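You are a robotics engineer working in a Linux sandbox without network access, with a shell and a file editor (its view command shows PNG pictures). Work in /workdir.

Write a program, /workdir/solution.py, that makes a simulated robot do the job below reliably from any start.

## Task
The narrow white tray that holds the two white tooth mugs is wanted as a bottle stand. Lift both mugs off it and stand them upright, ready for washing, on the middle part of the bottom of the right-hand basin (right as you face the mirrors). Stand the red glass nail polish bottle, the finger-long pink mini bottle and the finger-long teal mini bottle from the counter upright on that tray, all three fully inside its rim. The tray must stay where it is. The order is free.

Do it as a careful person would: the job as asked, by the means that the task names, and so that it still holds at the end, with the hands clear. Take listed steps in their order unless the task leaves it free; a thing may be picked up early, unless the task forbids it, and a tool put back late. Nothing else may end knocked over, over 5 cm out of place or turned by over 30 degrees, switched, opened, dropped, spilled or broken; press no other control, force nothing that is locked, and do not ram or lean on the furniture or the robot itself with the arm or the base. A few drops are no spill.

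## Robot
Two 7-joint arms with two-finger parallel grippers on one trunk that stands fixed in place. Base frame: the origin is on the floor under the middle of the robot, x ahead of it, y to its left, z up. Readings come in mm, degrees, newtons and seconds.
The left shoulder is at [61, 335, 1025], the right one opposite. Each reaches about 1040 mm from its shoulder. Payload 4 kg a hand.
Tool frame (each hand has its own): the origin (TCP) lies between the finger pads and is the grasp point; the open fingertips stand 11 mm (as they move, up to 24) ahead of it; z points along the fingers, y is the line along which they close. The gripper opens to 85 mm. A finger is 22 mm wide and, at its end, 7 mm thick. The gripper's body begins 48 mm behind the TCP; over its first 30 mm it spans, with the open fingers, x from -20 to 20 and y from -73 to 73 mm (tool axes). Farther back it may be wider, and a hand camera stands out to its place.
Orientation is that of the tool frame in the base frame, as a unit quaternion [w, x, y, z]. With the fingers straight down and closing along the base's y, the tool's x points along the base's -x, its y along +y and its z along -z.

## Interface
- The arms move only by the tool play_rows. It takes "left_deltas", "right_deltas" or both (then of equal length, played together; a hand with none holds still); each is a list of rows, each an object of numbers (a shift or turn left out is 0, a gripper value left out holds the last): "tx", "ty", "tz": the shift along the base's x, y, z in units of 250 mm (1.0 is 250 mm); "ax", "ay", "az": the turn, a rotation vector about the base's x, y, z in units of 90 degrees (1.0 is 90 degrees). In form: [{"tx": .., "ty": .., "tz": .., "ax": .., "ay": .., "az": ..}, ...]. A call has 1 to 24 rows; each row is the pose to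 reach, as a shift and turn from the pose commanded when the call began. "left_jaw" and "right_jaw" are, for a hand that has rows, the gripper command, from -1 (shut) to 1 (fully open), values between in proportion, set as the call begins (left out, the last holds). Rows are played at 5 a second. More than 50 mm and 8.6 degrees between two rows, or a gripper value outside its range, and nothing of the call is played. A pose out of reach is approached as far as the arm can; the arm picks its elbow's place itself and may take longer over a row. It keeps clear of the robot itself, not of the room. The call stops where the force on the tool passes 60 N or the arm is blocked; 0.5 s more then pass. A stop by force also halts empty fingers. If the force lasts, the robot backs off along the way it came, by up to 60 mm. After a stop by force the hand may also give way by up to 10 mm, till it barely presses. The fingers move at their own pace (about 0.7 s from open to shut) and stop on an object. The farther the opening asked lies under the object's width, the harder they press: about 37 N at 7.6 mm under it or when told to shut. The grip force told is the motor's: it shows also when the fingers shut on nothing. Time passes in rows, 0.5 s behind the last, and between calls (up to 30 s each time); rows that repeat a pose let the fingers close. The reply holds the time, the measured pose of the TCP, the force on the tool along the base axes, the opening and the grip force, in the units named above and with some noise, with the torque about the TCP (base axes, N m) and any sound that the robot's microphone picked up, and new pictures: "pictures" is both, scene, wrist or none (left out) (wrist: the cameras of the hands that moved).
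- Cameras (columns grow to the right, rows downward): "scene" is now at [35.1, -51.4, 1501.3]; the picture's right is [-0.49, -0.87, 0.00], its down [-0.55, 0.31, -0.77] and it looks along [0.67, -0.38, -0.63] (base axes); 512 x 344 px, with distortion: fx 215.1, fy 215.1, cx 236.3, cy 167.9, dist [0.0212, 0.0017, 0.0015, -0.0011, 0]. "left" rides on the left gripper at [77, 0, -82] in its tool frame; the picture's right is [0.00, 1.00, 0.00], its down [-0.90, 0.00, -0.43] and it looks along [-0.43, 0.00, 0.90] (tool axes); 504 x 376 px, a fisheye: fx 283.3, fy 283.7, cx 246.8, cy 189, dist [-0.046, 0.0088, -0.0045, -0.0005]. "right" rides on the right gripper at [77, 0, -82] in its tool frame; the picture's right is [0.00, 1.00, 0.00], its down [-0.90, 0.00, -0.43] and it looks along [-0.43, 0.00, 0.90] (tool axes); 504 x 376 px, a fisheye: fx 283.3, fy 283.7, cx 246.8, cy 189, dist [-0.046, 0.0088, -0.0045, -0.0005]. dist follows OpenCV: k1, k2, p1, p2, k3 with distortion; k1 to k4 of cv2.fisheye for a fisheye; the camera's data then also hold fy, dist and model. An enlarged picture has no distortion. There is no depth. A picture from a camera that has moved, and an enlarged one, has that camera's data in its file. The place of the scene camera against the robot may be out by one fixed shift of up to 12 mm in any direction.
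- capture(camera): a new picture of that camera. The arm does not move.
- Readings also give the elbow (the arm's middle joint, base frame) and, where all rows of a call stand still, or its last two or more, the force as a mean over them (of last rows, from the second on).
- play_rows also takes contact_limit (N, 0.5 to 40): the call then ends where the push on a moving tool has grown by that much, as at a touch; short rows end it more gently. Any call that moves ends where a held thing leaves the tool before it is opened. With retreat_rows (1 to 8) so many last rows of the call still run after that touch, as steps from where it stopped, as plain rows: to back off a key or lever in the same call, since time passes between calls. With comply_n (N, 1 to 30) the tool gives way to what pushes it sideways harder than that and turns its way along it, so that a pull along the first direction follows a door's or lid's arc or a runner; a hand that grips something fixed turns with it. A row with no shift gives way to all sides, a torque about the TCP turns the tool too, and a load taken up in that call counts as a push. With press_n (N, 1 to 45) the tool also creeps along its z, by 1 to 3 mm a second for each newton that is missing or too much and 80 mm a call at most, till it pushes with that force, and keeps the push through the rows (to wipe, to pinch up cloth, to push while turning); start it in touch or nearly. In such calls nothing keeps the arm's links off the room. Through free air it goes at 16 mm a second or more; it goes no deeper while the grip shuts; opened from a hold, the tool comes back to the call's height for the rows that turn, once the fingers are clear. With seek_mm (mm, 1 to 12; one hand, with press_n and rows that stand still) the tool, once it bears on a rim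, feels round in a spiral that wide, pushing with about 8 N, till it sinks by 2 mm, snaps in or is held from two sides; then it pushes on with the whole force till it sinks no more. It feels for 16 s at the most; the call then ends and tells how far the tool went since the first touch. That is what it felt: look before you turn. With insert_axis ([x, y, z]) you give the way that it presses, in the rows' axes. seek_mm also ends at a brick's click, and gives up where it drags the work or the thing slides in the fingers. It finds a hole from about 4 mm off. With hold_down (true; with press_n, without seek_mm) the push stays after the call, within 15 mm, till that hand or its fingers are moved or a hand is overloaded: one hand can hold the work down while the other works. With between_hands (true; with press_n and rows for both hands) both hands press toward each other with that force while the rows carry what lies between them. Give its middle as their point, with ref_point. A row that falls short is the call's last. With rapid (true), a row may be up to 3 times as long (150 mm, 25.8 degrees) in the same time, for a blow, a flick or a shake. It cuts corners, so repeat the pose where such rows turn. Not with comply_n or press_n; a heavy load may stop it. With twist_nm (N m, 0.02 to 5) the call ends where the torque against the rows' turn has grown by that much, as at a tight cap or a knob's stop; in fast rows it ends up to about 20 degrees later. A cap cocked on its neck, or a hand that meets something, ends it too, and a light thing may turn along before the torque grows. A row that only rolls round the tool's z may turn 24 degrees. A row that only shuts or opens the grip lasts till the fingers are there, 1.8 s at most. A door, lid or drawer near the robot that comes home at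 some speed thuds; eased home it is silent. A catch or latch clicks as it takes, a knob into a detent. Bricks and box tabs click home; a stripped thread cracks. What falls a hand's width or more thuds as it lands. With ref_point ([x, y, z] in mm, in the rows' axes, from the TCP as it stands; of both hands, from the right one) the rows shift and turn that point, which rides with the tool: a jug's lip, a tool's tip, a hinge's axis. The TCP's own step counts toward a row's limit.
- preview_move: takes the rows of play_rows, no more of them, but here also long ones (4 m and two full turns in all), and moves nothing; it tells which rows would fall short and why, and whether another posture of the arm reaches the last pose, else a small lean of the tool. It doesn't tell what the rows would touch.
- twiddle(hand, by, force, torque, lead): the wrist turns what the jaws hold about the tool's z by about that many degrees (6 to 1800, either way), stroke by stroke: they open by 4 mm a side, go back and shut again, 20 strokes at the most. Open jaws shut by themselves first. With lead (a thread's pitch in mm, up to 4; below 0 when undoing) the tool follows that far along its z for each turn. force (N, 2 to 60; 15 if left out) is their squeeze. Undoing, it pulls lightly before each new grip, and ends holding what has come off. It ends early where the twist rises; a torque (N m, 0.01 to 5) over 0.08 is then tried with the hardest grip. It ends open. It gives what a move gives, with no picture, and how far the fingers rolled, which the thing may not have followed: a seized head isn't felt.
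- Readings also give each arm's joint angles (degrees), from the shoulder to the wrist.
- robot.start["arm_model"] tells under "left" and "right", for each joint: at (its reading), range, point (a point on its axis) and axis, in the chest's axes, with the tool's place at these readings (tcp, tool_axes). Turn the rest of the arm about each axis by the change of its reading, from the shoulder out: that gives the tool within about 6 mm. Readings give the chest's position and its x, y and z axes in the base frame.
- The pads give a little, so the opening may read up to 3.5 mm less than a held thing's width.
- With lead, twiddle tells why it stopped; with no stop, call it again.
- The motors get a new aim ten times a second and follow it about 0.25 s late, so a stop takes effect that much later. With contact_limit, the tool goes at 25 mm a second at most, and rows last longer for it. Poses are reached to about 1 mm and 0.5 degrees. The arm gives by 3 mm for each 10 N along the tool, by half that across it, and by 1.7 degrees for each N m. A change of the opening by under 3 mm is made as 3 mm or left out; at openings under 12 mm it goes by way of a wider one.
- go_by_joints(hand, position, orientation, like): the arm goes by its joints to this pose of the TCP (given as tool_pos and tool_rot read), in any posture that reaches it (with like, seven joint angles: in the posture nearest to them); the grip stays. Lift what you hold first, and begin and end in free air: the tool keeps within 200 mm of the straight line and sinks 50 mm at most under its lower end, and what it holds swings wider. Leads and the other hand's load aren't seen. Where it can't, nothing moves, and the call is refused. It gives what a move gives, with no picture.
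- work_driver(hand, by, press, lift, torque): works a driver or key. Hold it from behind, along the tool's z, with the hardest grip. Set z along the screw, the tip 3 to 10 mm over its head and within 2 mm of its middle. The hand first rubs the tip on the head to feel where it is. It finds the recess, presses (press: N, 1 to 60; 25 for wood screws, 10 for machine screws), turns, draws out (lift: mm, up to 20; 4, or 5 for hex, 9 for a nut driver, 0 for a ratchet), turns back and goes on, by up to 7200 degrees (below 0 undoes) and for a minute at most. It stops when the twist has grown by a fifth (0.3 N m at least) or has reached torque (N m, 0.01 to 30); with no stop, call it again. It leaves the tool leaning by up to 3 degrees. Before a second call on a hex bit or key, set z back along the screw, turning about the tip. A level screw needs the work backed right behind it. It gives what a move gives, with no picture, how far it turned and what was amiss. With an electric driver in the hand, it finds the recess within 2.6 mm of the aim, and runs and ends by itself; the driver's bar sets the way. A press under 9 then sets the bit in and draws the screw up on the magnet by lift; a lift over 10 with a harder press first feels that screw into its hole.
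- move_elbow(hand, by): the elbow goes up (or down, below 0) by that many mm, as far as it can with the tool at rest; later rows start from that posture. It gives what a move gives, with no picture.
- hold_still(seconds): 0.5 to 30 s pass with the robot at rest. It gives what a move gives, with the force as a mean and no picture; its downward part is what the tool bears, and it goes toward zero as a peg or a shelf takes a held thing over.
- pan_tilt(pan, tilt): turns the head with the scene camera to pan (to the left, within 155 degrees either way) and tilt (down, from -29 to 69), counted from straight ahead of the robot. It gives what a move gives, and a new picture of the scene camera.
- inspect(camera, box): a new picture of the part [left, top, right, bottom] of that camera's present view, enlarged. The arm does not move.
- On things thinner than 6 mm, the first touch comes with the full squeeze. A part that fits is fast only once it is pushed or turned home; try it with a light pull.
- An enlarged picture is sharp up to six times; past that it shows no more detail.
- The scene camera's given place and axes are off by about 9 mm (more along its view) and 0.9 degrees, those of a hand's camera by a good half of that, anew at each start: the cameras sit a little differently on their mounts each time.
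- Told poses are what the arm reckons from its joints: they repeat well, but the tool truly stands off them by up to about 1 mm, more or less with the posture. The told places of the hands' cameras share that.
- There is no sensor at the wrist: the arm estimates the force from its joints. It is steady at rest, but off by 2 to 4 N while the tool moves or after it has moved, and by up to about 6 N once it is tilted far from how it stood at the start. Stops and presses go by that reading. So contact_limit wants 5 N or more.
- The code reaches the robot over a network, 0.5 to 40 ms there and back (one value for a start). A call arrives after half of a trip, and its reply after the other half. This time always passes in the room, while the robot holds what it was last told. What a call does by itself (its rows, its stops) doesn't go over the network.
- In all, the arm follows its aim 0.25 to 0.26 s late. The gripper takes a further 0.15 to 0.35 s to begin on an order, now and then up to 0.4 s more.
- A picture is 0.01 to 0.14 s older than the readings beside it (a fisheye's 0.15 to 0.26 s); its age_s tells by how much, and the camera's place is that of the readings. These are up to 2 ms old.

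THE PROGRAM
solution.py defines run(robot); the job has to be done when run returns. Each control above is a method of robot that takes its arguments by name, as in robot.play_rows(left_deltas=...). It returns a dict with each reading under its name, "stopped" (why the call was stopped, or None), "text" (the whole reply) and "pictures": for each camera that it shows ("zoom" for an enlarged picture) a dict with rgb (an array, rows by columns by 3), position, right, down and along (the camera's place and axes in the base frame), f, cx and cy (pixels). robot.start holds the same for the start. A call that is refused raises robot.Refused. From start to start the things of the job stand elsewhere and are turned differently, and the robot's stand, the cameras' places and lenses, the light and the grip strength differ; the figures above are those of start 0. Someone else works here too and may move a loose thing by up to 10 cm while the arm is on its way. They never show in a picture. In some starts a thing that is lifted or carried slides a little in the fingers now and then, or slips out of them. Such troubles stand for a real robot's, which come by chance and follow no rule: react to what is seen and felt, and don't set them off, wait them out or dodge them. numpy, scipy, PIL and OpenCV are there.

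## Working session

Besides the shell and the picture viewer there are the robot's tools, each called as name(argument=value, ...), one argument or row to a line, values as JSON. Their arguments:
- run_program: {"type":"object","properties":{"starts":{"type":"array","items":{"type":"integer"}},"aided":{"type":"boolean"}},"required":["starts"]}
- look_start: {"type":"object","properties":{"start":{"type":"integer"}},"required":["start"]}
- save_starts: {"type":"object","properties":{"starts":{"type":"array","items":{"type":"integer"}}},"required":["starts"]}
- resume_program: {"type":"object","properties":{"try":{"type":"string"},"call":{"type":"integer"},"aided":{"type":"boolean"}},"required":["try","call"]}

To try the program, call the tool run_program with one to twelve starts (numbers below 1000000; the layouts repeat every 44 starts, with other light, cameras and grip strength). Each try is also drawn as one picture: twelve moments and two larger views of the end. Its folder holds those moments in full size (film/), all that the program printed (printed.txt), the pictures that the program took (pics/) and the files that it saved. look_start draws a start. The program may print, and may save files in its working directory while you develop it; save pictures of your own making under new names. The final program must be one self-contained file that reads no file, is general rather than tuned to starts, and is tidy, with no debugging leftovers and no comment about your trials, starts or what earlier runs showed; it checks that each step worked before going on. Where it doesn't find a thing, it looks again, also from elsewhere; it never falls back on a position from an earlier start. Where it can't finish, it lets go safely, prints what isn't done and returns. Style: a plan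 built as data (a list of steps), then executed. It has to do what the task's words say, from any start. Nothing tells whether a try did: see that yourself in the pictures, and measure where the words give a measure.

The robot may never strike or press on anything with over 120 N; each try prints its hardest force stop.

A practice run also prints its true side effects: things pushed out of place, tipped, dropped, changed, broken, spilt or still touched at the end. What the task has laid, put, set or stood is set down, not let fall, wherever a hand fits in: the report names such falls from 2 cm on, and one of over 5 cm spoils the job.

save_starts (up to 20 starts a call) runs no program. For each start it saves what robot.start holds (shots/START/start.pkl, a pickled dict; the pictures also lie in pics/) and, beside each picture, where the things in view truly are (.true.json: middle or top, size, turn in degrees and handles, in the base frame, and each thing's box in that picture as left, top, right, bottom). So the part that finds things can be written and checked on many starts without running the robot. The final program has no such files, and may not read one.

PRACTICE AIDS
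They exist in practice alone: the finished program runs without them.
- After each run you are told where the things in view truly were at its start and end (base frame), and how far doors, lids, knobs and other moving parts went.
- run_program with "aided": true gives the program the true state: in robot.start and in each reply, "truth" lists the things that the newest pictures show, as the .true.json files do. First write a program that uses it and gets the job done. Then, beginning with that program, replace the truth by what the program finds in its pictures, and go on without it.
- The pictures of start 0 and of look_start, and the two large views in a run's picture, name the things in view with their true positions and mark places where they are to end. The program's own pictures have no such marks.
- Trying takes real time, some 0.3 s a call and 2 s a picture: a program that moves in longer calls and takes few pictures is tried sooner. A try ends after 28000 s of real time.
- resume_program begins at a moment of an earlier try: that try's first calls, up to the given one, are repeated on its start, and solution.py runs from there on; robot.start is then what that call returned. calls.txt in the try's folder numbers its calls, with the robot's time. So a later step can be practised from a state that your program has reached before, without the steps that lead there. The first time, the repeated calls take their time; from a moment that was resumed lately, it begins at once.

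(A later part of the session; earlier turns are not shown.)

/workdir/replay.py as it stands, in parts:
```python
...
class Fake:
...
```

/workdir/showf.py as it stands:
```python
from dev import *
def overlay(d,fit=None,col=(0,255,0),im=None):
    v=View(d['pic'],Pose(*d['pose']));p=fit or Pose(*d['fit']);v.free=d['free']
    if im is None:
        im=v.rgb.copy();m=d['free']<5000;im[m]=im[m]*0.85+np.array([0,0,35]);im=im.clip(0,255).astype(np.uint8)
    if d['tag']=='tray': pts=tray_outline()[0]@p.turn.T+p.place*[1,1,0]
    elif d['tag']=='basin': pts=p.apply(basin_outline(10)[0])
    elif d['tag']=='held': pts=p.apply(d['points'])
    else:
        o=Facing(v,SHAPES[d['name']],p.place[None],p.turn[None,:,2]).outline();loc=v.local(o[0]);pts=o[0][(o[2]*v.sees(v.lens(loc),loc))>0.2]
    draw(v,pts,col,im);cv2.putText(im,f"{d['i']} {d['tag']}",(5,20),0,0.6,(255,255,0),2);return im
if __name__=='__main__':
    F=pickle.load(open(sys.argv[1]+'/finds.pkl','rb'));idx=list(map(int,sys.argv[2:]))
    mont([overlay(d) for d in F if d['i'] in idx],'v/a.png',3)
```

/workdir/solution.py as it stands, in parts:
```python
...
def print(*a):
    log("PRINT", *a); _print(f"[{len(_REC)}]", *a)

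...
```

```bash
cd /workdir && cat src/d_find.py
```

```text
# ---------------------------------------------------------------- finding the basin

def circle(centre, radius, count, first=(1, 0, 0), second=(0, 1, 0), span=(0, 360)):
    angles = np.radians(np.linspace(*span, count, endpoint=False) + (span[1] - span[0]) / count / 2)[:, None]
    return (centre + radius * (np.cos(angles) * first + np.sin(angles) * second),
            np.cos(angles) * second - np.sin(angles) * first)


def basin_outline(step, v=0.0):
    points, tangents = rounded_box((BASIN_BACK_U - BASIN_FRONT_U) / 2, BASIN_HALF_V, 40.0, LEDGE_Z - 3, step)
    points = points + [(BASIN_BACK_U + BASIN_FRONT_U) / 2, v, 0]
    return joined([(points, tangents), circle(PLUG + [0, v, 0], 31.0, round(400 / step))])


def vanity_outline(step):
    pieces = [basin_outline(step), basin_outline(2 * step, OTHER_BASIN_V)]
    for v, coarse in zip(MIRROR_VS, (1, 2)):
        pieces.append(circle(np.array([MIRROR_U, v, MIRROR_ROUND_Z]), MIRROR_RADIUS - 3,
                             round(1000 / step / coarse), (0, 1, 0), (0, 0, 1), (170, 370)))
    pieces.append(line([COUNTER_FRONT_U, -800, COUNTER_Z - 50], [COUNTER_FRONT_U, 800, COUNTER_Z - 50], round(800 / step)))
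    return joined(pieces)


def find_vanity(view):
    """The right-hand basin's frame in a wide picture (view: base frame), and how well it fits."""
    grey = cv2.GaussianBlur(view.rgb.mean(2), (0, 0), 1.5)
    dark = ramp(grey / np.median(grey), 0.7, 0.5)
    towel = np.c_[np.full(9, 200.0), grid([225, 260, 295], [1100, 1170, 1240])]

    def scorer(step):
        points, tangents = vanity_outline(step)

        def score(guesses, blur):
            placed, along = laid_out(points, guesses), laid_out(tangents, guesses, shift=False)
            cue = 0.12 * view.sample(dark, view.project(laid_out(towel, guesses))).mean(1)
            if guesses.shape[1] == 3:
                return view.match(placed, along, 1.0, blur) + cue
            placed = placed + guesses[:, None, 3:4] * UP
            turns = view.pose.turn @ from_vector(np.c_[guesses[:, 4:], np.zeros(len(guesses))])
            return (view.match((placed - view.pose.place) @ turns, along @ turns, 1.0, blur, local=True) + cue
                    - 0.003 * np.square(guesses[:, 3:] / [12, 0.6, 0.6]).sum(1))
        return score

    guesses = grid(np.arange(0, 1000, 18), np.arange(-900, 901, 18), np.arange(-44, 45, 4))
    distance = np.hypot(guesses[:, 0], guesses[:, 1])
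    guesses = guesses[(distance > 480) & (distance < 950)]
    guesses[:, 2] += np.degrees(np.arctan2(guesses[:, 1], guesses[:, 0]))
    fine = scorer(20)
    fits = [polish_guess(fine, np.r_[guess, 0, 0, 0], [10, 10, 2, 8, 0.4, 0.4], (3.0, 2.0, 1.4, 1.0))
            for guess in peaks(guesses, in_chunks(scorer(50), guesses, 3.5), [50, 50, 10], 8)]
    guess, quality = max(fits, key=lambda fit: fit[1])
    return flat_pose(*guess[:3]), quality


def refit_basin(view):
    """A correction of the basin's frame from a close picture (view: the frame believed so far)."""
    points, tangents = basin_outline(10)

    def score(guesses, blur):
        return view.match(laid_out(points, guesses), laid_out(tangents, guesses, shift=False), 1.0, blur)

    steps = np.arange(-65, 66, 5)
    guesses = grid(steps, steps, np.arange(-6, 6.1, 1.2))
    guess, quality = polish_guess(score, guesses[in_chunks(score, guesses, 3.0).argmax()], [3, 3, 0.7], (3.0, 2.0, 1.5))
    return flat_pose(*guess), quality


# ---------------------------------------------------------------- finding the things

def colour_maps(view):
    """For each colour name, how much each pixel looks like it, with the white furniture as the reference."""
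    if not view.colours:
        rgb = cv2.GaussianBlur(view.rgb, (0, 0), 1.0)
        some = rgb[::3, ::3].reshape(-1, 3)
        light = some.mean(1)
        white = np.median(some[(light >= np.percentile(light, 65)) & (light <= np.percentile(light, 95))], 0)
        logs = np.log((rgb + 8) / (white + 8))
        red, blue, level = logs[..., 0] - logs[..., 1], logs[..., 2] - logs[..., 1], logs.mean(2)
        grey = ramp(np.hypot(red, blue), 0.24, 0.14)
        view.colours = {
            "teal": ramp(red, -0.14, -0.28) * ramp(np.abs(blue - 0.04) + 0.25 * red, 0.1, 0.02),
            "pink": ramp(red, 0.1, 0.2) * ramp(blue - 0.1 * red, -0.01, 0.03) * ramp(level + 0.5 * red, -0.8, -0.55)
                    * ramp(red, 0.95, 0.75),
            "red": ramp(red, 0.22, 0.38) * ramp(level, -0.35, -0.55) * ramp(blue - 0.15 * red, 0.08, 0.02),
            "dark": ramp(level, -0.6, -0.9),
            "towel": ramp(level - blue, -0.6, -0.8) * ramp(np.abs(red - 0.1), 0.24, 0.16) * ramp(blue, -0.02, 0.06),
            "pale": ramp(level, -0.85, -0.55) * grey,
        }
    return view.colours


class Facing:
    """A round thing at many guesses, each with axes toward the eye, to the side and along the thing."""

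    def __init__(self, view, shape, feet, axes):
        self.view, self.shape, self.feet = view, shape, np.float32(feet)[:, None]
        to_eye = view.pose.place - feet
        self.eye_height = np.float32((to_eye * axes).sum(1, keepdims=True))
        front = to_eye - axes * self.eye_height + 1e-4
        self.distance = np.float32(np.linalg.norm(front, axis=1, keepdims=True))
        self.axes = np.float32(np.stack([unit(front), np.cross(axes, unit(front)), axes], 1))

    def stack(self, *parts):
        return np.stack(np.broadcast_arrays(*parts, self.distance)[:3], -1).astype(np.float32)

    def off_axis(self, points, height):
        """How far from the axis the eye's ray to each point passes this height; endless if it ends before."""
        part = (self.eye_height - height) / (self.eye_height - points[..., 2] + 1e-4)
        off = np.hypot(self.distance + part * (points[..., 0] - self.distance), part * points[..., 1])
        return np.where((part > 0) & (part < 1) & (np.abs(points[..., 2] - height) > 3), off, np.inf)

    def uncovered(self, points):
        return np.all([self.off_axis(points, height) > radius for height, radius in self.shape.sections], 0)

    def outline(self):
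        """Points and tangents of its edges, and how much each of them counts."""
        points, tangents, shown = [], [], []
        for low, high, low_radius, high_radius in self.shape.flanks:
            count = round((high - low) / 3.5)
            heights, radii = np.linspace(low, high, count), np.linspace(low_radius, high_radius, count)
            flare = (high_radius - low_radius) / (high - low)
            front = np.clip((low_radius + flare * (self.eye_height - low)) / self.distance, -0.95, 0.95)
            for side in (np.sqrt(1 - front ** 2), -np.sqrt(1 - front ** 2)):
                points.append(self.stack(radii * front, radii * side, heights))
                tangents.append(self.stack(flare * front, flare * side, np.ones(count)))
                shown.append(self.uncovered(points[-1]))
        for height, radius, facing, weight in self.shape.rings:
            angles = np.linspace(-np.pi, np.pi, max(12, round(1.3 * radius)), endpoint=False)
            points.append(self.stack(radius * np.cos(angles), radius * np.sin(angles), height))
            tangents.append(self.stack(-np.sin(angles), np.cos(angles), 0))
            if facing == "inside":
                shown.append(weight * (self.off_axis(points[-1], self.shape.height) < self.shape.bore - 1))
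            else:
                whole = {"up": self.eye_height > height, "down": self.eye_height < height, "out": False}[facing]
                near_half = np.cos(angles) > radius / self.distance + 0.1
                shown.append(weight * ((near_half | whole) & self.uncovered(points[-1])))
        return self.feet + np.concatenate(points, 1) @ self.axes, np.concatenate(tangents, 1) @ self.axes, np.concatenate(shown, 1)

    def share_seen(self):
        points, _, shown = self.outline()
        local = self.view.local(points)
        return (shown * self.view.sees(self.view.lens(local), local)).sum(1) / shown.sum(1)

    def edge_match(self, blur):
        return self.view.match(*self.outline(), blur, foreshorten=True)

    def colour_match(self, trust):
        """How well its colour bands show, with none of the telling colour beside them.

        Bands that can't be seen along its axis count as much as trust.
        """
        view, maps, telling = self.view, colour_maps(self.view), self.shape.bands[0][0]
        sums = np.zeros((2, 2, len(self.feet))) + np.array([0.2 * trust, 0.2])[:, None]
        for colour, low, high, radius, weight in self.shape.bands:
            heights, across = grid(np.linspace(low, high, 3), [-0.6, 0, 0.6]).T
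            points = self.stack(radius * np.sqrt(1 - across ** 2), radius * across, heights)
            local = view.local(self.feet + points @ self.axes)
            pixels = view.lens(local)
            exposed = self.uncovered(points) * ramp((self.distance - radius) / (np.abs(self.eye_height) + 1), 0.08, 0.3)
            seen = view.sees(pixels, local) * exposed
            value = view.sample(maps[colour], pixels)
            if colour == telling != "pale":
                beside = self.stack(0, (self.shape.radius + 6) * np.sign(across + 0.1), heights)
                value = value - 0.8 * view.sample(maps[colour], view.project(self.feet + beside @ self.axes))
            sums[:1 + (colour == telling)] += weight * np.mean([value * seen, 0.7 * seen + 0.3 * exposed], 2)
        of_all, of_telling = sums[:, 0] / sums[:, 1]
        return np.minimum(of_all, 2 * of_telling)


def fit_thing(view, shape, placing, guesses, spread, trust):
    """The best pose of a thing, its edge match and its colour match; placing maps guesses to feet and axes."""
    def score(some, blur):
        facing = Facing(view, shape, *placing(some))
        return facing.edge_match(blur) + (1 - trust) * shape.colour_weight * facing.colour_match(trust)

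    spread = np.asarray(spread, float)
    colours = in_chunks(lambda some: Facing(view, shape, *placing(some)).colour_match(trust), guesses)
    guesses = guesses[colours >= min(0.3, np.sort(colours)[-min(500, len(colours))])]
    scale = view.pixels_per_mm(placing(guesses)[0].mean(0))
    wide = float(np.clip(0.7 * spread[0] * scale, 1.5, 5.0))
    starts = peaks(guesses, in_chunks(score, guesses, wide), 4 * spread, 1 + len(spread))
    fits = [polish_guess(score, start, spread, (wide, (wide + 1.2) / 2, 1.2), 100) for start in starts]
    feet, axes = placing(max(fits, key=lambda fit: fit[1])[0][None])
    facing = Facing(view, shape, feet, axes)
    return axis_pose(feet[0], axes[0]), float(facing.edge_match(1.2)[0]), float(facing.colour_match(trust)[0])


def axis_pose(foot, axis):
    """The frame of a round thing: z along its axis and, unless it stands upright, y level."""
    level = np.cross(UP, axis)
    level = unit(level) if np.linalg.norm(level) > 0.02 else unit(np.cross(axis, [1.0, 0, 0]))
    return Pose(np.array(foot, float), np.stack([np.cross(level, axis), level, axis], 1))


def hide_thing(view, shape, pose, depth=None):
    for low, high, radius in shape.solids:
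        view.hide(pose.apply(np.concatenate([circle(UP * height, radius + 1, 24)[0] for height in (low, high)])), depth)


def tray_outline():
    length, width, corner = TRAY_HALF_LENGTH, TRAY_HALF_WIDTH, TRAY_CORNER
    rings = [rounded_box(length - inset, width - inset, corner - inset, z, 6.0)
             for inset, z in ((0.3, TRAY_RIM_Z - 0.5), (TRAY_WALL, TRAY_RIM_Z - 0.3), (2.5, LEDGE_Z))]
    return (*joined(rings), np.concatenate([np.full(len(ring[0]), i == 2) for i, ring in enumerate(rings)]))


def fit_tray(view, guesses):
    """The tray's pose (x along its length) among guesses of (u, v, yaw), and how well it fits."""
    points, tangents, underside = tray_outline()

    def score(some, blur):
        placed, along = laid_out(points, some), laid_out(tangents, some, shift=False)
        facing = (np.cross(along, UP) * (view.pose.place - placed)).sum(2) > 0
        return view.match(placed, along, facing | ~underside, blur)

    wide = float(np.clip(2.2 * view.pixels_per_mm(np.r_[guesses[:, :2].mean(0), TRAY_RIM_Z]), 1.5, 5.0))
    fits = [polish_guess(score, start, [3, 3, 4], (wide, (wide + 1.2) / 2, 1.2), 120)
            for start in peaks(guesses, in_chunks(score, guesses, wide), [10, 10, 15], 5)]
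    guess, quality = max(fits, key=lambda fit: fit[1])
    return flat_pose(*guess, z=TRAY_FLOOR_Z), quality
```

```bash
cd /workdir && export OMP_NUM_THREADS=1 OPENBLAS_NUM_THREADS=1; grep -nE '^\[(18|19|2[0-9]|3[0-9]|4[0-5])\]' runs/018_start13/log.txt | cut -c1-200; (time timeout 550 python - <<'E'
import sys,types,pickle,os,numpy as np
sys.path.insert(0,'.')
from replay import Fake,End
run='runs/018_start13'
m=types.ModuleType('sol');sys.modules['sol']=m;G=m.__dict__
exec(compile(open(run+'/solution.py').read(),'sol','exec'),G);G['_ECHO']=True;G['_print']=lambda *a:None
try: G['run'](Fake(run,46))
except End: pass
out=[]
for i,tag,pic,pose,free,f,truth,room in G['_DRAW']:
    d=dict(i=i,tag=tag,pic=pic,pose=(pose.place,pose.turn),free=free,truth=truth,room=(room.place,room.turn))
    if tag=='held': d.update(name=tag,points=f[0],fit=(f[1].place,f[1].turn))
    elif hasattr(f,'shape'): d.update(name=G['_name'](f.shape),fit=(f.pose.place,f.pose.turn),e=f.edges,c=f.colours)
    else: d.update(name=tag,fit=(f.place,f.turn))
    out.append(d)
pickle.dump(out,open(run+'/finds.pkl','wb'))
print([(d['i'],d['tag']) for d in out])
E
) 2>&1 | tail -8
```

```text
15:[18] TAKE second mug right sur2 t38o h50 c15.6 at[224.8 195.6 968.5] empty[-38, -46, 26, -128, -46, 46] loaded[0, 0, 22, -118, -40, 60]
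16:[19] opening 75.00 -> 75.20 F [-0.3 -1.6 -0.1] [  96.3  150.  1014.2]
17:[20] stand first mug [228.  269.5 929. ] e0.31 c0.76 s0.87 ERR [ 0.6 -0.4 -0.5] tilt0
18:[22] stand first mug [227.7 202.4 929. ] e0.55 c0.93 s1.53 ERR [-0.4 -0.3 -0.5] tilt0
19:[25] stand first mug [219.7 191.7 929. ] e0.33 c0.71 s0.93 ERR [ -8.4 -11.   -0.5] tilt0
20:[27] TAKE second mug right sur2 t46o h60 c15.9 at[215.4 184.2 967.3] empty[-23, -40, 45, -113, -40, 65] loaded[0, 0, 22, -122, -26, 72]
21:[28] opening 75.00 -> 75.20 F [-2.1 -0.1  0.9] [ 101.8  143.8 1032.5]
22:[29] stand first mug [228.4 270.3 929. ] e0.44 c0.75 s1.23 ERR [ 1.   0.4 -0.5] tilt0
23:[31] stand first mug [227.6 202.2 929. ] e0.51 c0.93 s1.42 ERR [-0.5 -0.5 -0.5] tilt0
24:[32] TAKE second mug right sur2 t38o h50 c14.6 at[222.9 196.5 968.5] empty[-38, -46, 26, -128, -46, 46] loaded[0, 0, 22, -118, -40, 60]
25:[33] opening 75.00 -> 75.20 F [-0.4 -0.6  1.1] [  94.2  150.4 1013.7]
26:[34] stand first mug [228.2 269.5 929. ] e0.29 c0.76 s0.81 ERR [ 0.7 -0.4 -0.5] tilt0
27:[36] stand first mug [227.5 202.1 929. ] e0.61 c0.93 s1.69 ERR [-0.6 -0.6 -0.5] tilt0
28:[39] stand first mug [220.1 192.2 929. ] e0.36 c0.71 s1.00 ERR [ -8.  -10.5  -0.5] tilt0
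29:[41] TAKE second mug right sur2 t46o h60 c15.7 at[215.8 184.8 967.3] empty[-23, -40, 45, -113, -40, 65] loaded[0, 0, 22, -114, -52, 60]
30:[42] opening 75.00 -> 75.20 F [-0.2 -1.7  0. ] [ 102.3  144.1 1032.4]
31:[43] stand first mug [228.6 269.9 929. ] e0.43 c0.73 s1.21 ERR [ 1.2  0.1 -0.5] tilt0
32:[45] stand first mug [227.7 201.9 929. ] e0.55 c0.93 s1.52 ERR [-0.4 -0.8 -0.5] tilt0
33:[45] PRINT the second mug can't be got at
[(4, 'basin'), (9, 'stand'), (9, 'stand'), (9, 'tray'), (16, 'stand'), (16, 'stand'), (16, 'stand'), (16, 'stand'), (20, 'stand'), (22, 'stand'), (25, 'stand'), (29, 'stand'), (31, 'stand'), (34, 'stand'), (36, 'stand'), (39, 'stand'), (43, 'stand'), (45, 'stand')]

real	0m40.641s
user	0m40.243s
sys	0m0.409s
```

```bash
cd /workdir && python showf.py runs/018_start13 22 25 31 36 39 45
```

```text
(no output)
```

View /workdir/v/a.png

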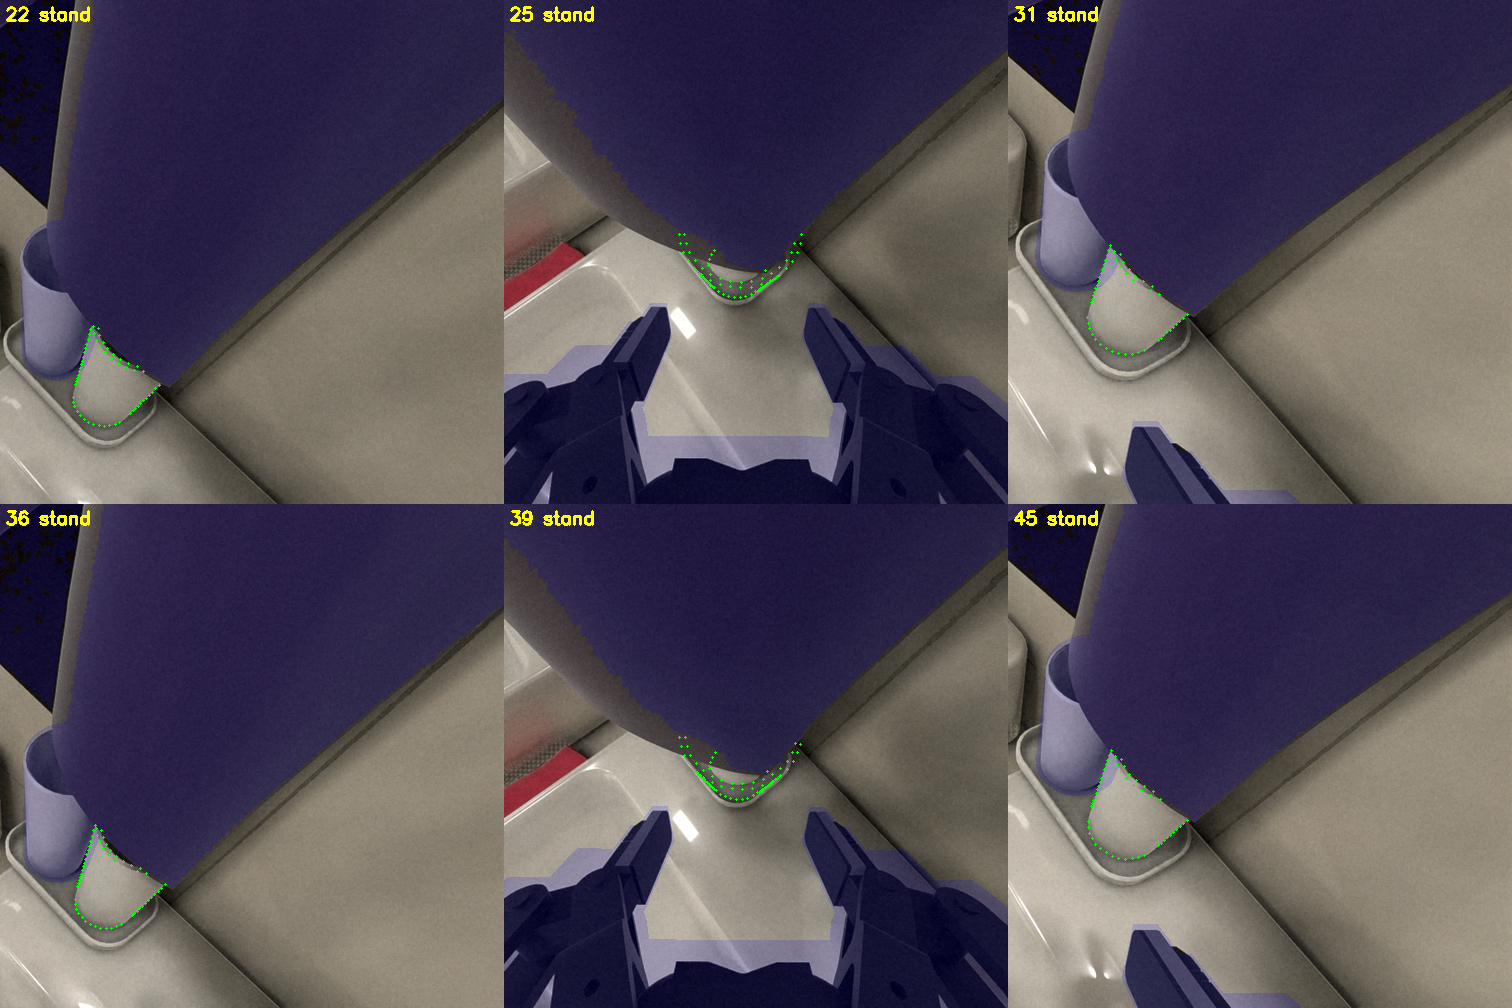

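```bash
cd /workdir && export OMP_NUM_THREADS=1 OPENBLAS_NUM_THREADS=1; grep -E '^\[(7[0-9]|80|31[5-9]|32[0-7])\]' runs/018_start10/log.txt | cut -c1-200; (time timeout 570 python holds.py runs/018_start10) 2>&1 | tail -3
```

```text
[70] TAKE second mug left sur0 t54u h-40 c8.6 at[208.9 215.8 981. ] empty[-48, 41, 15, -97, 81, 31] loaded[0, 0, 22, -93, 78, 51]
[71] opening 76.00 -> 76.30 F [ 0.7 -1.4  2.4] [ 111.9  296.8 1011.2]
[73] stand first mug [216.4 216.2 929. ] e0.68 c0.93 s1.89 ERR [ 0.3  0.8 -0.5] tilt0
[74] TAKE second mug left sur4 t36o h17 c11.2 at[205.  237.7 999.8] empty[-37, -11, 53, -127, -11, 73] loaded[0, 0, 22, -122, -26, 72]
[75] opening 28.82 -> 28.30 F [-2.4  0.5  0.5] [  78.8  226.7 1072.4]
[77] stand first mug [218.2 214.8 929. ] e0.60 c0.93 s1.66 ERR [ 2.  -0.6 -0.5] tilt0
[80] stand first mug [186.1 177.3 929. ] e0.28 c0.59 s0.78 ERR [-30.  -38.1  -0.5] tilt0
[80] PRINT the second mug isn't where it was expected
[315] STOPPED play_rows stopped in row 12 (right hand): the force on the tool changed by as much as was asked; the commanded pose now 
[316] glide stopped in row 12 (right  [0.1 0.1 2.4] F [1.3 0.2 2.9] [ 19.  65. -29.  36.   5.  69.  60.]
[317] opening 40.50 -> 40.40 F [1.3 0.2 2.8] [ 15.1 116.5 886.4]
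[321] stand teal mini bottle [ 15.2 126.  827. ] e0.71 c0.60 s1.63 ERR [-0.1  1.2  1. ] tilt0
[324] TAKE teal mini bottle left sur0 t46o h60 c1.0 at[ 15.2 126.  882. ] empty[-23, -40, 45, -23, -40, 125] loaded[0, 0, 60, 0, 0, 130]
[325] opening 45.00 -> 45.10 F [-1.4  0.5  0.3] [  -7.9   85.9 1007.1]
[327] stand teal mini bottle [ 15.9 125.5 827. ] e0.62 c0.25 s0.85 ERR [0.6 0.7 1. ] tilt0
[327] PRINT the teal mini bottle isn't where it was expected
real	1m0.537s
user	0m58.656s
sys	0m1.376s
```

```bash
cd /workdir && python summ.py 018 2>&1 | cut -c1-220; cat dbg.py
```

```text
018_start9 margins [9, 11, 12] mugs [[28, -108], [-28, -44]] [] slides []
018_start10 margins [8, 11, 12] mugs [[26, -106], [-31, -43]] [] slides [('54', ' 6.1 -2.3  5.4'), ('57', ' 7.1 -2.4  5.5'), ('61', ' 6.7 -2.6  5. ')]
018_start13 margins [-565, -618, -677] mugs [[235, 202], [234, 269]] [] slides []
018_start14 margins [11, 10, 10] mugs [[-23, -44], [33, -108]] [] slides []


# ======================================================================== development harness
import pickle, time, traceback
np.set_printoptions(precision=1, suppress=True, linewidth=170)
_LOG, _T0, _REC, _DRAW, _TRUTH, _G = [], time.time(), [], [], [], globals()
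_print = print
def log(*a):
    _LOG.append(f"[{len(_REC)}] " + " ".join(f"{x:.2f}" if isinstance(x, float) else str(x) for x in a))
    if _G.get("_ECHO"): _print(_LOG[-1])
def print(*a):
    log("PRINT", *a); _print(f"[{len(_REC)}]", *a)

class _Recorder:
    def __init__(s, robot): s.r, s.start, s.Refused = robot, robot.start, robot.Refused
    def __getattr__(s, name):
        def f(**k):
            try: reply = getattr(s.r, name)(**k)
            except s.r.Refused as e:
                _REC.append((name, k, str(e))); log("REFUSED", name, str(e)); raise
            _REC.append((name, k, reply))
            if reply.get("stopped"): log("STOPPED", name, reply["stopped"][:110])
            if reply.get("pictures") and "truth" in reply:
                t = reply["truth"]; _TRUTH[:] = t["things"] if isinstance(t, dict) else t
            for line in reply["text"].splitlines():
                if "sound" in line.lower() or "heard" in line.lower(): log("SOUND", line[:120])
            return reply
        return f

def _wrap(owner, name, after):
    inner = owner[name] if isinstance(owner, dict) else getattr(owner, name)
    def outer(*a, **k):
        t = time.time(); r = inner(*a, **k); after(r, time.time() - t, *a, **k); return r
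    if isinstance(owner, dict): owner[name] = outer
    else: setattr(owner, name, outer)

_TRUE_NAME = {"first mug": "tooth mug", "second mug": "tooth mug", "nail polish": "nail polish", "pink mini bottle": "mini body lotion bottle", "teal mini bottle": "mini shampoo bottle", "tray": "mug tray"}
def _true(name, middle):
    found = [(_JOB.rig.room.inverse().apply(t["centre"]), t) for t in _TRUTH if t["name"] == _TRUE_NAME[name] and "centre" in t]
    return min(found, key=lambda f: np.linalg.norm(f[0] - middle)) if found else (None, None)
def _err(name, middle):
    p, t = _true(name, middle)
    return "" if t is None else f"ERR {middle - p} tilt{t.get('tilt')}"
def _desc(v):
    z, x = v.tool.turn[:, 2], v.tool.turn[:, 0]
    return f"{v.side} sur{v.grip.surcharge:.0f} t{polar(-z):.0f}{'u' if x[2] <= 0 else 'o'} h{azimuth(z) if polar(-z) > 1 else azimuth(-x):.0f} c{v.cost:.1f} at{v.tool.place} empty{v.empty_way.ravel().round().astype(int).tolist()} loaded{v.loaded_way.ravel().round().astype(int).tolist()}"
def _mark(view, find, tag):
    if _G.get("_ECHO"): _DRAW.append((len(_REC), tag, view.picture, view.pose, view.free.copy(), find, list(_TRUTH), _JOB.rig.room))
def _name(shape): return next(n for n, s in SHAPES.items() if s is shape)
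def _f(tag):
    def after(r, dt, view, *a, **k):
        if r.score > 0.6 or len(a[2]) == 400:
            log(tag, _name(r.shape), r.pose.place, f"e{r.edges:.2f} c{r.colours:.2f} s{r.score:.2f}", _err(_name(r.shape), r.pose.apply(UP * r.shape.height / 2)))
            _mark(view, r, tag)
    return after
for _n, _t in (("find_standing", "stand"), ("find_lying", "lie")): _wrap(_G, _n, _f(_t))
def _tray(r, dt, view, *a):
    t = _true("tray", r[0].place)[1]
    log("tray", r[0].place, float(azimuth(r[0].turn[:, 0])), r[1], _err("tray", r[0].place + 2 * UP), "" if t is None else f"yaw {wrap(azimuth(_JOB.rig.room.turn @ r[0].turn[:, 0]) - t['yaw'] - 90, 180):.1f}")
    _mark(view, r[0], "tray")
_wrap(_G, "find_tray", _tray)
def _follow(r, dt, s, view):
    hand = next(h for h in _JOB.hands.values() if h.load); half = UP * hand.load.shape.height / 2
    lost = r is None; r = r or s.held
    d = r @ s.held.inverse(); p, t = _true(hand.load.name, (hand.pose @ r).apply(half)); text = ""
    if t: text = f"TRUE shift {hand.pose.inverse().apply(p) - s.held.apply(half)} tilt {t.get('tilt')} (est {polar((hand.pose @ r).turn[:, 2]):.1f})"
    log("held", hand.load.name, "LOST" if lost else "", f"n{len(s.points)} shift {r.apply(half) - s.held.apply(half)} swivel {to_vector(d.turn)[1]:.1f} q0 {s.scores(view, np.zeros((1, 3)), 2.0)[0]:.2f} w{hand.width}", text)
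    _mark(view, (s.points, d), "held")
_wrap(Imprint, "follow", _follow)
def _imprint(r, dt, s, view, shape, held, down):
    hand = next(h for h in _JOB.hands.values() if h.load); half = UP * shape.height / 2
    p, t = _true(hand.load.name, (hand.pose @ held).apply(half))
    log("imprint", len(s.points), "" if t is None else f"TRUE shift {hand.pose.inverse().apply(p) - held.apply(half)} tilt {t.get('tilt')}")
    _mark(view, (s.points, flat_pose(0, 0)), "held")
_wrap(Imprint, "__init__", _imprint)
_wrap(_G, "find_vanity", lambda r, dt, *a: log("vanity", r[0].place, float(azimuth(r[0].turn[:, 0])), r[1]))
_wrap(_G, "refit_basin", lambda r, dt, view: (log("refit", r[0].place, float(azimuth(r[0].turn[:, 0])), r[1]), _mark(view, r[0], "basin")))
_wrap(_G, "camera_error", lambda r, dt, *a: log("camera", r.place))
_wrap(_G, "make_plan", lambda r, dt, *a: log("PLAN", f"{dt:.0f}s", [(s.name[:6], *s.spot.place[:2].round().tolist()) for s in r if s.action == "leave"]))
_wrap(Router, "route", lambda r, dt, s, *a: (r is None or dt > 1.5 or len(r) > 2) and log("route", s.linkage.side, f"{dt:.1f}s", r and [x.pose.place.round().tolist() for x in r]))
_wrap(Hand, "swing", lambda r, dt, s, stop, *a: np.abs(stop.angles - s.angles).max() > 12 and log("posture off", stop.angles.round(), s.angles.round()))
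_wrap(Hand, "set_opening", lambda r, dt, s, w: w < 80 and log("opening", float(w), "->", s.width, "F", s.reading("ft_force"), s.pose.place))
_wrap(Hand, "glide", lambda r, dt, s, p, **k: (r or k.get("stride")) and log("glide", (r or "")[:25], s.pose.place - p.place, "F", s.reading("ft_force"), s.angles.round()))
_wrap(Job, "__init__", lambda r, dt, s, robot: _G.__setitem__("_JOB", s))
def _room(r, dt, s):
    t = [t for t in _TRUTH if t["name"] == "far basin"]
    log("room", s.rig.room.place, float(azimuth(s.rig.room.turn[:, 0])), f"TRUE at {s.rig.room.inverse().apply(t[0]['top'])} yaw {t[0]['yaw']}" if t else "")
_wrap(Job, "find_basin", _room)
_wrap(Job, "survey", lambda r, dt, s: log("SURVEY", f"{dt:.0f}s", {n[:6]: p.place.round().tolist() + [round(polar(p.turn[:, 2]))] for n, p in s.scene.things.items()}))
_wrap(Job, "go_to_take", lambda r, dt, s, name, spot: log("TAKE", name, _desc(r)))
_wrap(Job, "go_to_leave", lambda r, dt, s, hand, spot: log("LEAVE", hand.load.name, spot.place, _desc(r[0])))
_run = run
def run(robot):
    try: _run(_Recorder(robot))
    except Exception:
        if _G.get("_ECHO"): raise
        print(traceback.format_exc())
    if _G.get("_ECHO"): return
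    _print(f"calls {len(_REC)} real {time.time() - _T0:.0f}s")
    open("log.txt", "w").write("\n".join(_LOG) + "\n")
    pickle.dump((robot.start, _REC), open("rec.pkl", "wb"))
```

```bash
cd /workdir && python showf.py runs/018_start10 73 77 80 321 327
```

```text
(no output)
```

View /workdir/v/a.png

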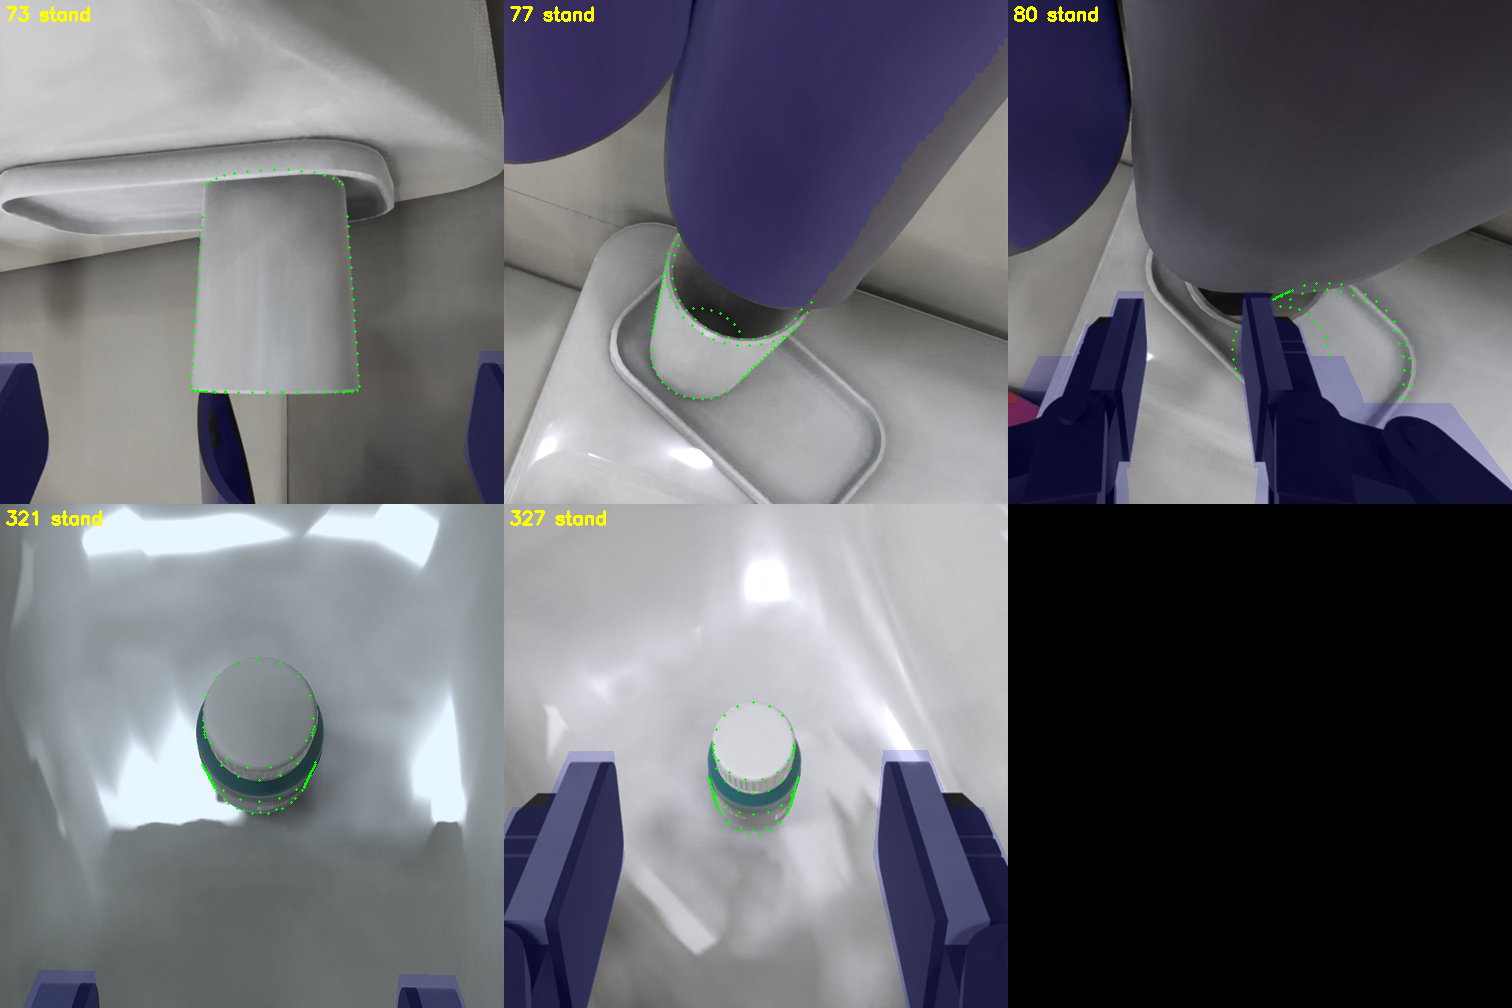

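```bash
cd /workdir && cat src/b_model.py src/c_view.py; grep -n "towel" src/e_space.py; cat regress.py
```

```text
# ---------------------------------------------------------------- the furniture, in the basin's frame

COUNTER_Z, BOTTOM_Z, LEDGE_Z, TRAY_FLOOR_Z, TRAY_RIM_Z = 813.0, 827.0, 925.0, 929.0, 937.0
COUNTER_FRONT_U, WALL_U = -97.0, 288.0
BASIN_FRONT_U, BASIN_BACK_U, BASIN_HALF_V, LEDGE_FRONT_U = -112.0, 278.0, 290.0, 135.0
OTHER_BASIN_V = 690.0
PLUG = np.array([38.0, 0.0, 845.0])
TAP = np.array([195.0, -5.0, LEDGE_Z])
MIRROR_U, MIRROR_RADIUS, MIRROR_ROUND_Z, MIRROR_VS = 175.0, 216.0, 1416.0, (-65.0, 525.0)
TRAY_HALF_LENGTH, TRAY_HALF_WIDTH, TRAY_CORNER, TRAY_WALL = 75.0, 39.0, 30.0, 3.0


# ---------------------------------------------------------------- the things

@dataclass(frozen=True)
class Shape:
    """A thing that is round about its axis; heights count from its foot."""
    height: float
    solids: tuple          # (low, high, radius): cylinders that enclose it
    flanks: tuple          # (low, high, radius there, radius there): straight sides
    rings: tuple           # (height, radius, the way it faces, weight): circular edges
    sections: tuple        # (height, radius): discs within it that hide what lies beyond
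    bands: tuple           # (colour, low, high, radius, weight), the telling colour first
    colour_weight: float
    grip_height: float
    grip_width: float
    play: float            # how much wider than that the fingers stand when they come or go
    bore: float = -np.inf  # the radius of its hollow

    @property
    def radius(self):
        return self.solids[0][2]

    @property
    def lying_height(self):
        return min(self.radius, 28.3) if self.flanks[0][0] < 20 else 14.0


def mini_bottle(colour, label):
    return Shape(92.0, ((0, 74, 15.3), (74, 92, 12.0)), ((3, 63, 15.0, 15.0), (78, 91, 12.0, 11.7)),
                 ((1, 14.6, "down", 1), (17, 15.2, "out", 1), (56, 15.2, "out", 1), (76, 12.0, "out", 0.6),
                  (91.7, 11.3, "up", 1.5)),
                 ((1, 14.5), (64, 14.5), (91, 11.3)),
                 ((colour, 3, 14, 15, 2), (colour, 58, 65, 15, 2), (label, 22, 52, 15, 1), ("pale", 79, 89, 12, 1)),
                 1.0, 55.0, 30.0, 15.0)


MUG = Shape(75.0, ((0, 75, 30.0),), ((12, 73, 26.9, 29.7),),
            ((74.3, 29.7, "up", 1), (74.6, 27.2, "up", 1), (1, 25.8, "down", 0.4), (5, 24.2, "inside", 0.7)),
            ((1, 25.5), (74.5, 29.5)),
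            (("pale", 25, 65, 28, 1),), 0.3, 52.0, 58.0, 18.0, 27.0)
POLISH = Shape(70.0, ((0, 36, 18.0), (36, 70, 7.5)), ((41, 68, 7.3, 6.1),),
               ((69.3, 5.6, "up", 1), (36.5, 7.4, "out", 1)),
               ((69, 5.6),),
               (("red", 8, 24, 14, 0.8), ("red", 30, 34, 11, 1.2), ("dark", 42, 66, 6.5, 1.5)), 1.0, 65.0, 14.0, 18.0)
SHAPES = {
    "first mug": MUG,
    "second mug": MUG,
    "nail polish": POLISH,
    "pink mini bottle": mini_bottle("pink", "pale"),
    "teal mini bottle": mini_bottle("teal", "dark"),
}
MUGS = [name for name, shape in SHAPES.items() if shape is MUG]
BOTTLES = [name for name in SHAPES if name not in MUGS]


# ---------------------------------------------------------------- pictures

class View:
    """A picture with its camera's pose (axes: right, down, along) in some frame."""

    def __init__(self, picture, pose, faintest=0.004):
        self.picture, self.pose, self.faintest = picture, pose, faintest
        self.rgb = np.asarray(picture["rgb"], np.float32)
        self.focal = np.array([picture["f"], picture.get("fy", picture["f"])], np.float32)
        self.centre = np.array([picture["cx"], picture["cy"]], np.float32)
        self.size = np.array(self.rgb.shape[1::-1])
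        self.free = np.full(self.rgb.shape[:2], 1e4, np.float32)      # how far each pixel sees before something known
        self.colours, self.spread_edges = {}, {}

    @staticmethod
    def told_pose(picture):
        left, _, right = np.linalg.svd(np.array([picture[k] for k in ("right", "down", "along")], float).T)
        return Pose(np.array(picture["position"], float), left @ right)

    def lens(self, local):
        """Pixels of points given in the camera's own axes."""
        x, y, z = local[..., 0], local[..., 1], local[..., 2]
        k = [float(c) for c in self.picture.get("dist", ())]
        if self.picture.get("model") == "fisheye":
            radius = np.hypot(x, y) + 1e-6
            angle = np.minimum(np.arctan2(radius, z), 1.3)
            square = angle * angle
            scale = angle * (1 + square * (k[0] + square * (k[1] + square * (k[2] + square * k[3])))) / radius
            a, b = x * scale, y * scale
        else:
            z = np.maximum(z, 1e-2)
            a, b = np.clip(x / z, -4, 4), np.clip(y / z, -4, 4)
            if k:
                square = np.minimum(a * a + b * b, 3.0)
                scale = 1 + square * (k[0] + square * (k[1] + square * k[4]))
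                a, b = (a * scale + 2 * k[2] * a * b + k[3] * (square + 2 * a * a),
                        b * scale + k[2] * (square + 2 * b * b) + 2 * k[3] * a * b)
        return np.stack([a, b], -1) * self.focal + self.centre

    def local(self, points):
        return (np.asarray(points, np.float32) - self.pose.place.astype(np.float32)) @ self.pose.turn.astype(np.float32)

    def project(self, points):
        return self.lens(self.local(points))

    def pixels_per_mm(self, point):
        return self.focal[0] / np.linalg.norm(point - self.pose.place)

    @staticmethod
    def sample(image, pixels, order=cv2.INTER_LINEAR):
        flat = pixels.reshape(-1, 2).astype(np.float32)
        count = len(flat)
        flat = np.concatenate([flat, np.zeros((-count % 1024, 2), np.float32)]).reshape(-1, 1024, 2)
        values = cv2.remap(image, flat, None, order)
        return values.reshape((-1,) + image.shape[2:])[:count].reshape(pixels.shape[:-1] + image.shape[2:])

    def hide(self, points, depth=None):
        """Note that the hull of these points covers what lies behind it."""
        local = self.local(points)
        local = local[local[:, 2] > 10]
        if len(local):
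            cover = np.full_like(self.free, 1e4)
            hull = cv2.convexHull(np.round(self.lens(local)).astype(np.int32))
            cv2.fillConvexPoly(cover, hull, float(local[:, 2].mean() if depth is None else depth))
            self.free = np.minimum(self.free, cv2.erode(cover, np.ones((3, 3))))

    def sees(self, pixels, local):
        return ramp(self.sample(self.free, pixels, order=cv2.INTER_NEAREST) - local[..., 2], -2, 2)

    def thin_edges(self):
        """The picture's edges as double-angle direction vectors; a clear edge has length 1."""
        smooth = cv2.GaussianBlur(np.sqrt(self.rgb + 4), (0, 0), 1.0)
        gx, gy = (cv2.Sobel(smooth, cv2.CV_32F, *order, scale=1 / 8) for order in ((1, 0), (0, 1)))
        xx, yy, xy = (gx * gx).mean(2), (gy * gy).mean(2), (gx * gy).mean(2)
        direction = np.dstack([xx - yy, 2 * xy])
        strength = np.sqrt(np.linalg.norm(direction, axis=2))
        angle = np.arctan2(direction[..., 1], direction[..., 0]) / 2
        step = np.dstack([np.cos(angle), np.sin(angle)])
        here = grid(np.arange(self.size[1]), np.arange(self.size[0]))[:, ::-1].reshape(step.shape)
        ridge = (strength >= self.sample(strength, here + step)) & (strength > self.sample(strength, here - step))
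        noise = 3 * np.percentile(strength, 30) + self.faintest
        weight = ridge * strength ** 2 / (strength ** 2 + noise ** 2)
        return (unit(direction) * weight[..., None]).astype(np.float32)

    def edges(self, blur):
        """The same, spread over so many pixels."""
        blur = round(max(float(blur), 0.8), 1)
        if blur not in self.spread_edges:
            self.spread_edges[blur] = cv2.GaussianBlur(self.thin_edges, (0, 0), blur) * (2.3 * blur)
        return self.spread_edges[blur]

    def match(self, points, tangents, shown, blur, local=False, foreshorten=False):
        """How well each outline (one per row of points) lies on the picture's edges, from 0 to about 1."""
        if not local:
            points, tangents = self.local(points), np.float32(tangents) @ np.float32(self.pose.turn)
        pixels = self.lens(points)
        along = self.lens(points + tangents) - pixels
        dx, dy = along[..., 0], along[..., 1]
        square = dx * dx + dy * dy + 1e-9
        found = self.sample(self.edges(blur), pixels)
        agree = (found[..., 0] * (dy * dy - dx * dx) - found[..., 1] * 2 * dx * dy) / square
        if foreshorten:
            shown = shown * np.minimum(1.3 * np.sqrt(square) * points[..., 2] / self.focal[0], 1)
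        shown = np.broadcast_to(shown, agree.shape)
        seen = shown * self.sees(pixels, points)
        return (np.clip(agree, -0.3, 1.25) * seen).sum(-1) / (0.75 * seen.sum(-1) + 0.2 * shown.sum(-1) + 0.03 * agree.shape[-1])


def in_chunks(score, guesses, *args):
    return np.concatenate([score(guesses[i:i + 1500], *args) for i in range(0, len(guesses), 1500)])


def peaks(guesses, scores, apart, count):
    """The best guesses that lie at least apart (a value per column) from each other."""
    scores, best = scores.copy(), []
    while len(best) < count and np.isfinite(scores.max()):
        best.append(guesses[scores.argmax()])
        scores[(np.abs(guesses - best[-1]) < apart).all(1)] = -np.inf
    return best


def polish_guess(score, guess, spread, blurs, samples=160):
    """Climb to the nearest peak of score(guesses, blur) while the edges get sharper."""
    random = np.random.default_rng(0)
    guess, cover = np.array(guess, float), np.diag(np.square(np.asarray(spread, float)))
    for blur in np.repeat(blurs, 3):
        tries = random.multivariate_normal(guess, cover, samples, method="eigh")
        tries[0] = guess
        elite = tries[np.argsort(-score(tries, blur))[:samples // 10]]
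        cover = 0.2 * cover + (elite - guess).T @ (elite - guess) / len(elite)
        guess = elite.mean(0)
    return guess, float(score(guess[None], blurs[-1])[0])


# ---------------------------------------------------------------- outlines

def line(start, end, count):
    points = np.linspace(start, end, count)
    return points, np.tile(unit(points[-1] - points[0]), (count, 1))


def rounded_box(half_u, half_v, radius, z, step):
    """Points and tangents round a level rectangle with round corners."""
    pieces = []
    for quarter in range(4):
        a, b = (half_u, half_v) if quarter % 2 == 0 else (half_v, half_u)
        angles = np.radians(np.arange(0.5, count := max(2, round(1.57 * radius / step))) * 90 / count)
        ring = np.stack([np.cos(angles), np.sin(angles), 0 * angles], 1)
        arc = (ring * radius + [a - radius, b - radius, z], np.cross(UP, ring))
        side = line([a, radius - b, z], [a, b - radius, z], max(2, round(2 * (b - radius) / step)))
        pieces += [(p @ about_z(90 * quarter).T, t @ about_z(90 * quarter).T) for p, t in (side, arc)]
    return joined(pieces)


def joined(pieces):
    return tuple(np.concatenate(part) for part in zip(*pieces))


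def laid_out(points, guesses, shift=True):
    """Model points under each guess of (u, v, yaw)."""
    turned = points @ np.swapaxes(about_z(guesses[:, 2]), 1, 2)
    return turned + guesses[:, None, :3] * [1, 1, 0] if shift else turned


def finger_outline(width):
    """The edges of both open pads that the hand's own camera sees against the background."""
    pieces = []
    for side in (-1, 1):
        inner, outer = side * width / 2, side * (width / 2 + 6.6)
        pieces += [line([-11, inner, -24], [-11, inner, 6], 16),
                   line([-7, inner, 11.4], [7, inner, 11.4], 12),
                   line([10.25, inner + side, 9.7], [10.25, outer - side, 9.7], 10),
                   line([11, outer, 0], [11, outer, 7], 6)]
    return joined(pieces)


def camera_error(view, width):
    """How a hand camera truly sits, against its told pose, from where its fingers show (view: tool frame)."""
    points, tangents = finger_outline(width)
    points, tangents = view.local(points), tangents @ view.pose.turn
    behind = points + np.cross(tangents, unit(points)) * 1.5
    ahead = 2 * points - behind
    usual = np.array([4.0, 4.0, 8.0, 1.0])
    grey = cv2.GaussianBlur(view.rgb.mean(2), (0, 0), 1.0)

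    def score(errors, blur):
        turns = about_z(errors[:, 3])
        moved = [(p - errors[:, None, :3]) @ turns for p in (points, behind, ahead)]
        one, other = (view.sample(grey, view.lens(p)) for p in moved[1:])
        contrast = np.minimum(np.abs(one - other) / (one + other + 1), 0.4).mean(1)
        return (view.match(moved[0], tangents @ turns, 1.0, blur, local=True) + contrast
                - 0.002 * np.square(errors / usual).sum(1))

    steps = np.arange(-12, 12.1, 1.0)
    guesses = grid(steps, steps, np.arange(-21, 21.1, 1.5), [0])
    guess = guesses[in_chunks(score, guesses, 2.0).argmax()]
    error = polish_guess(score, guess, [1, 1, 1.5, 0.6], (2.0, 1.4, 1.0, 1.0), 300)[0]
    return Pose(error[:3], about_z(error[3]))


75:def towel_sheet():
76:    """Points all over the towel that hangs between the mirrors."""
105:def towel_field():
106:    sheet = cKDTree(towel_sheet())
196:        """What it costs to have these balls at each pose: little in free air, more in the towel, most near hard things."""
198:        gaps, cloth = self.gaps(points, balls[:, 3]), (towel_field()(points) - balls[:, 3]).min(-1)
"""python regress.py RUN...: refit the recorded close finds near the truth"""
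from dev import *
TN={"first mug":"tooth mug","nail polish":"nail polish","pink mini bottle":"mini body lotion bottle","teal mini bottle":"mini shampoo bottle"}
rng=np.random.default_rng(0)
for run in sys.argv[1:]:
    seen=set()
    for d in pickle.load(open(run+'/finds.pkl','rb')):
        if d['tag']!='stand': continue
        sh=SHAPES[d['name']];room=Pose(*d['room']).inverse();v=View(d['pic'],Pose(*d['pose']));v.free=d['free'];fit=d['fit'][0]
        ts=[room.apply(t['centre']) for t in d['truth'] if t['name']==TN[d['name']]]
        if not ts: continue
        t=min(ts,key=lambda p:np.linalg.norm(p[:2]-fit[:2]));dist=np.linalg.norm(v.pose.place-fit)
        false=np.linalg.norm(t[:2]-fit[:2])>22
        if dist>300 or false: continue
        c=fit[:2] if false else t[:2]+rng.normal(0,4,2)
        f=find_standing(v,Scene(),sh,c+Area((-24,-24),(24,24)).places(2.5),2.5,0.0 if false else 0.6)
        e=np.linalg.norm(f.pose.place[:2]-t[:2])
        if (false and f.score>0.9) or (not false and (e>3.5 or f.score<1.25)):
            print(run[5:],d['i'],d['name'][:6],'FALSE' if false else 'true',f'd{dist:.0f} off{np.linalg.norm(v.pose.place[:2]-t[:2]):.0f} err{e:.1f} e{f.edges:.2f} c{f.colours:.2f} s{f.score:.2f} (was e{d["e"]:.2f} c{d["c"]:.2f})',f.pose.place.round())
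```

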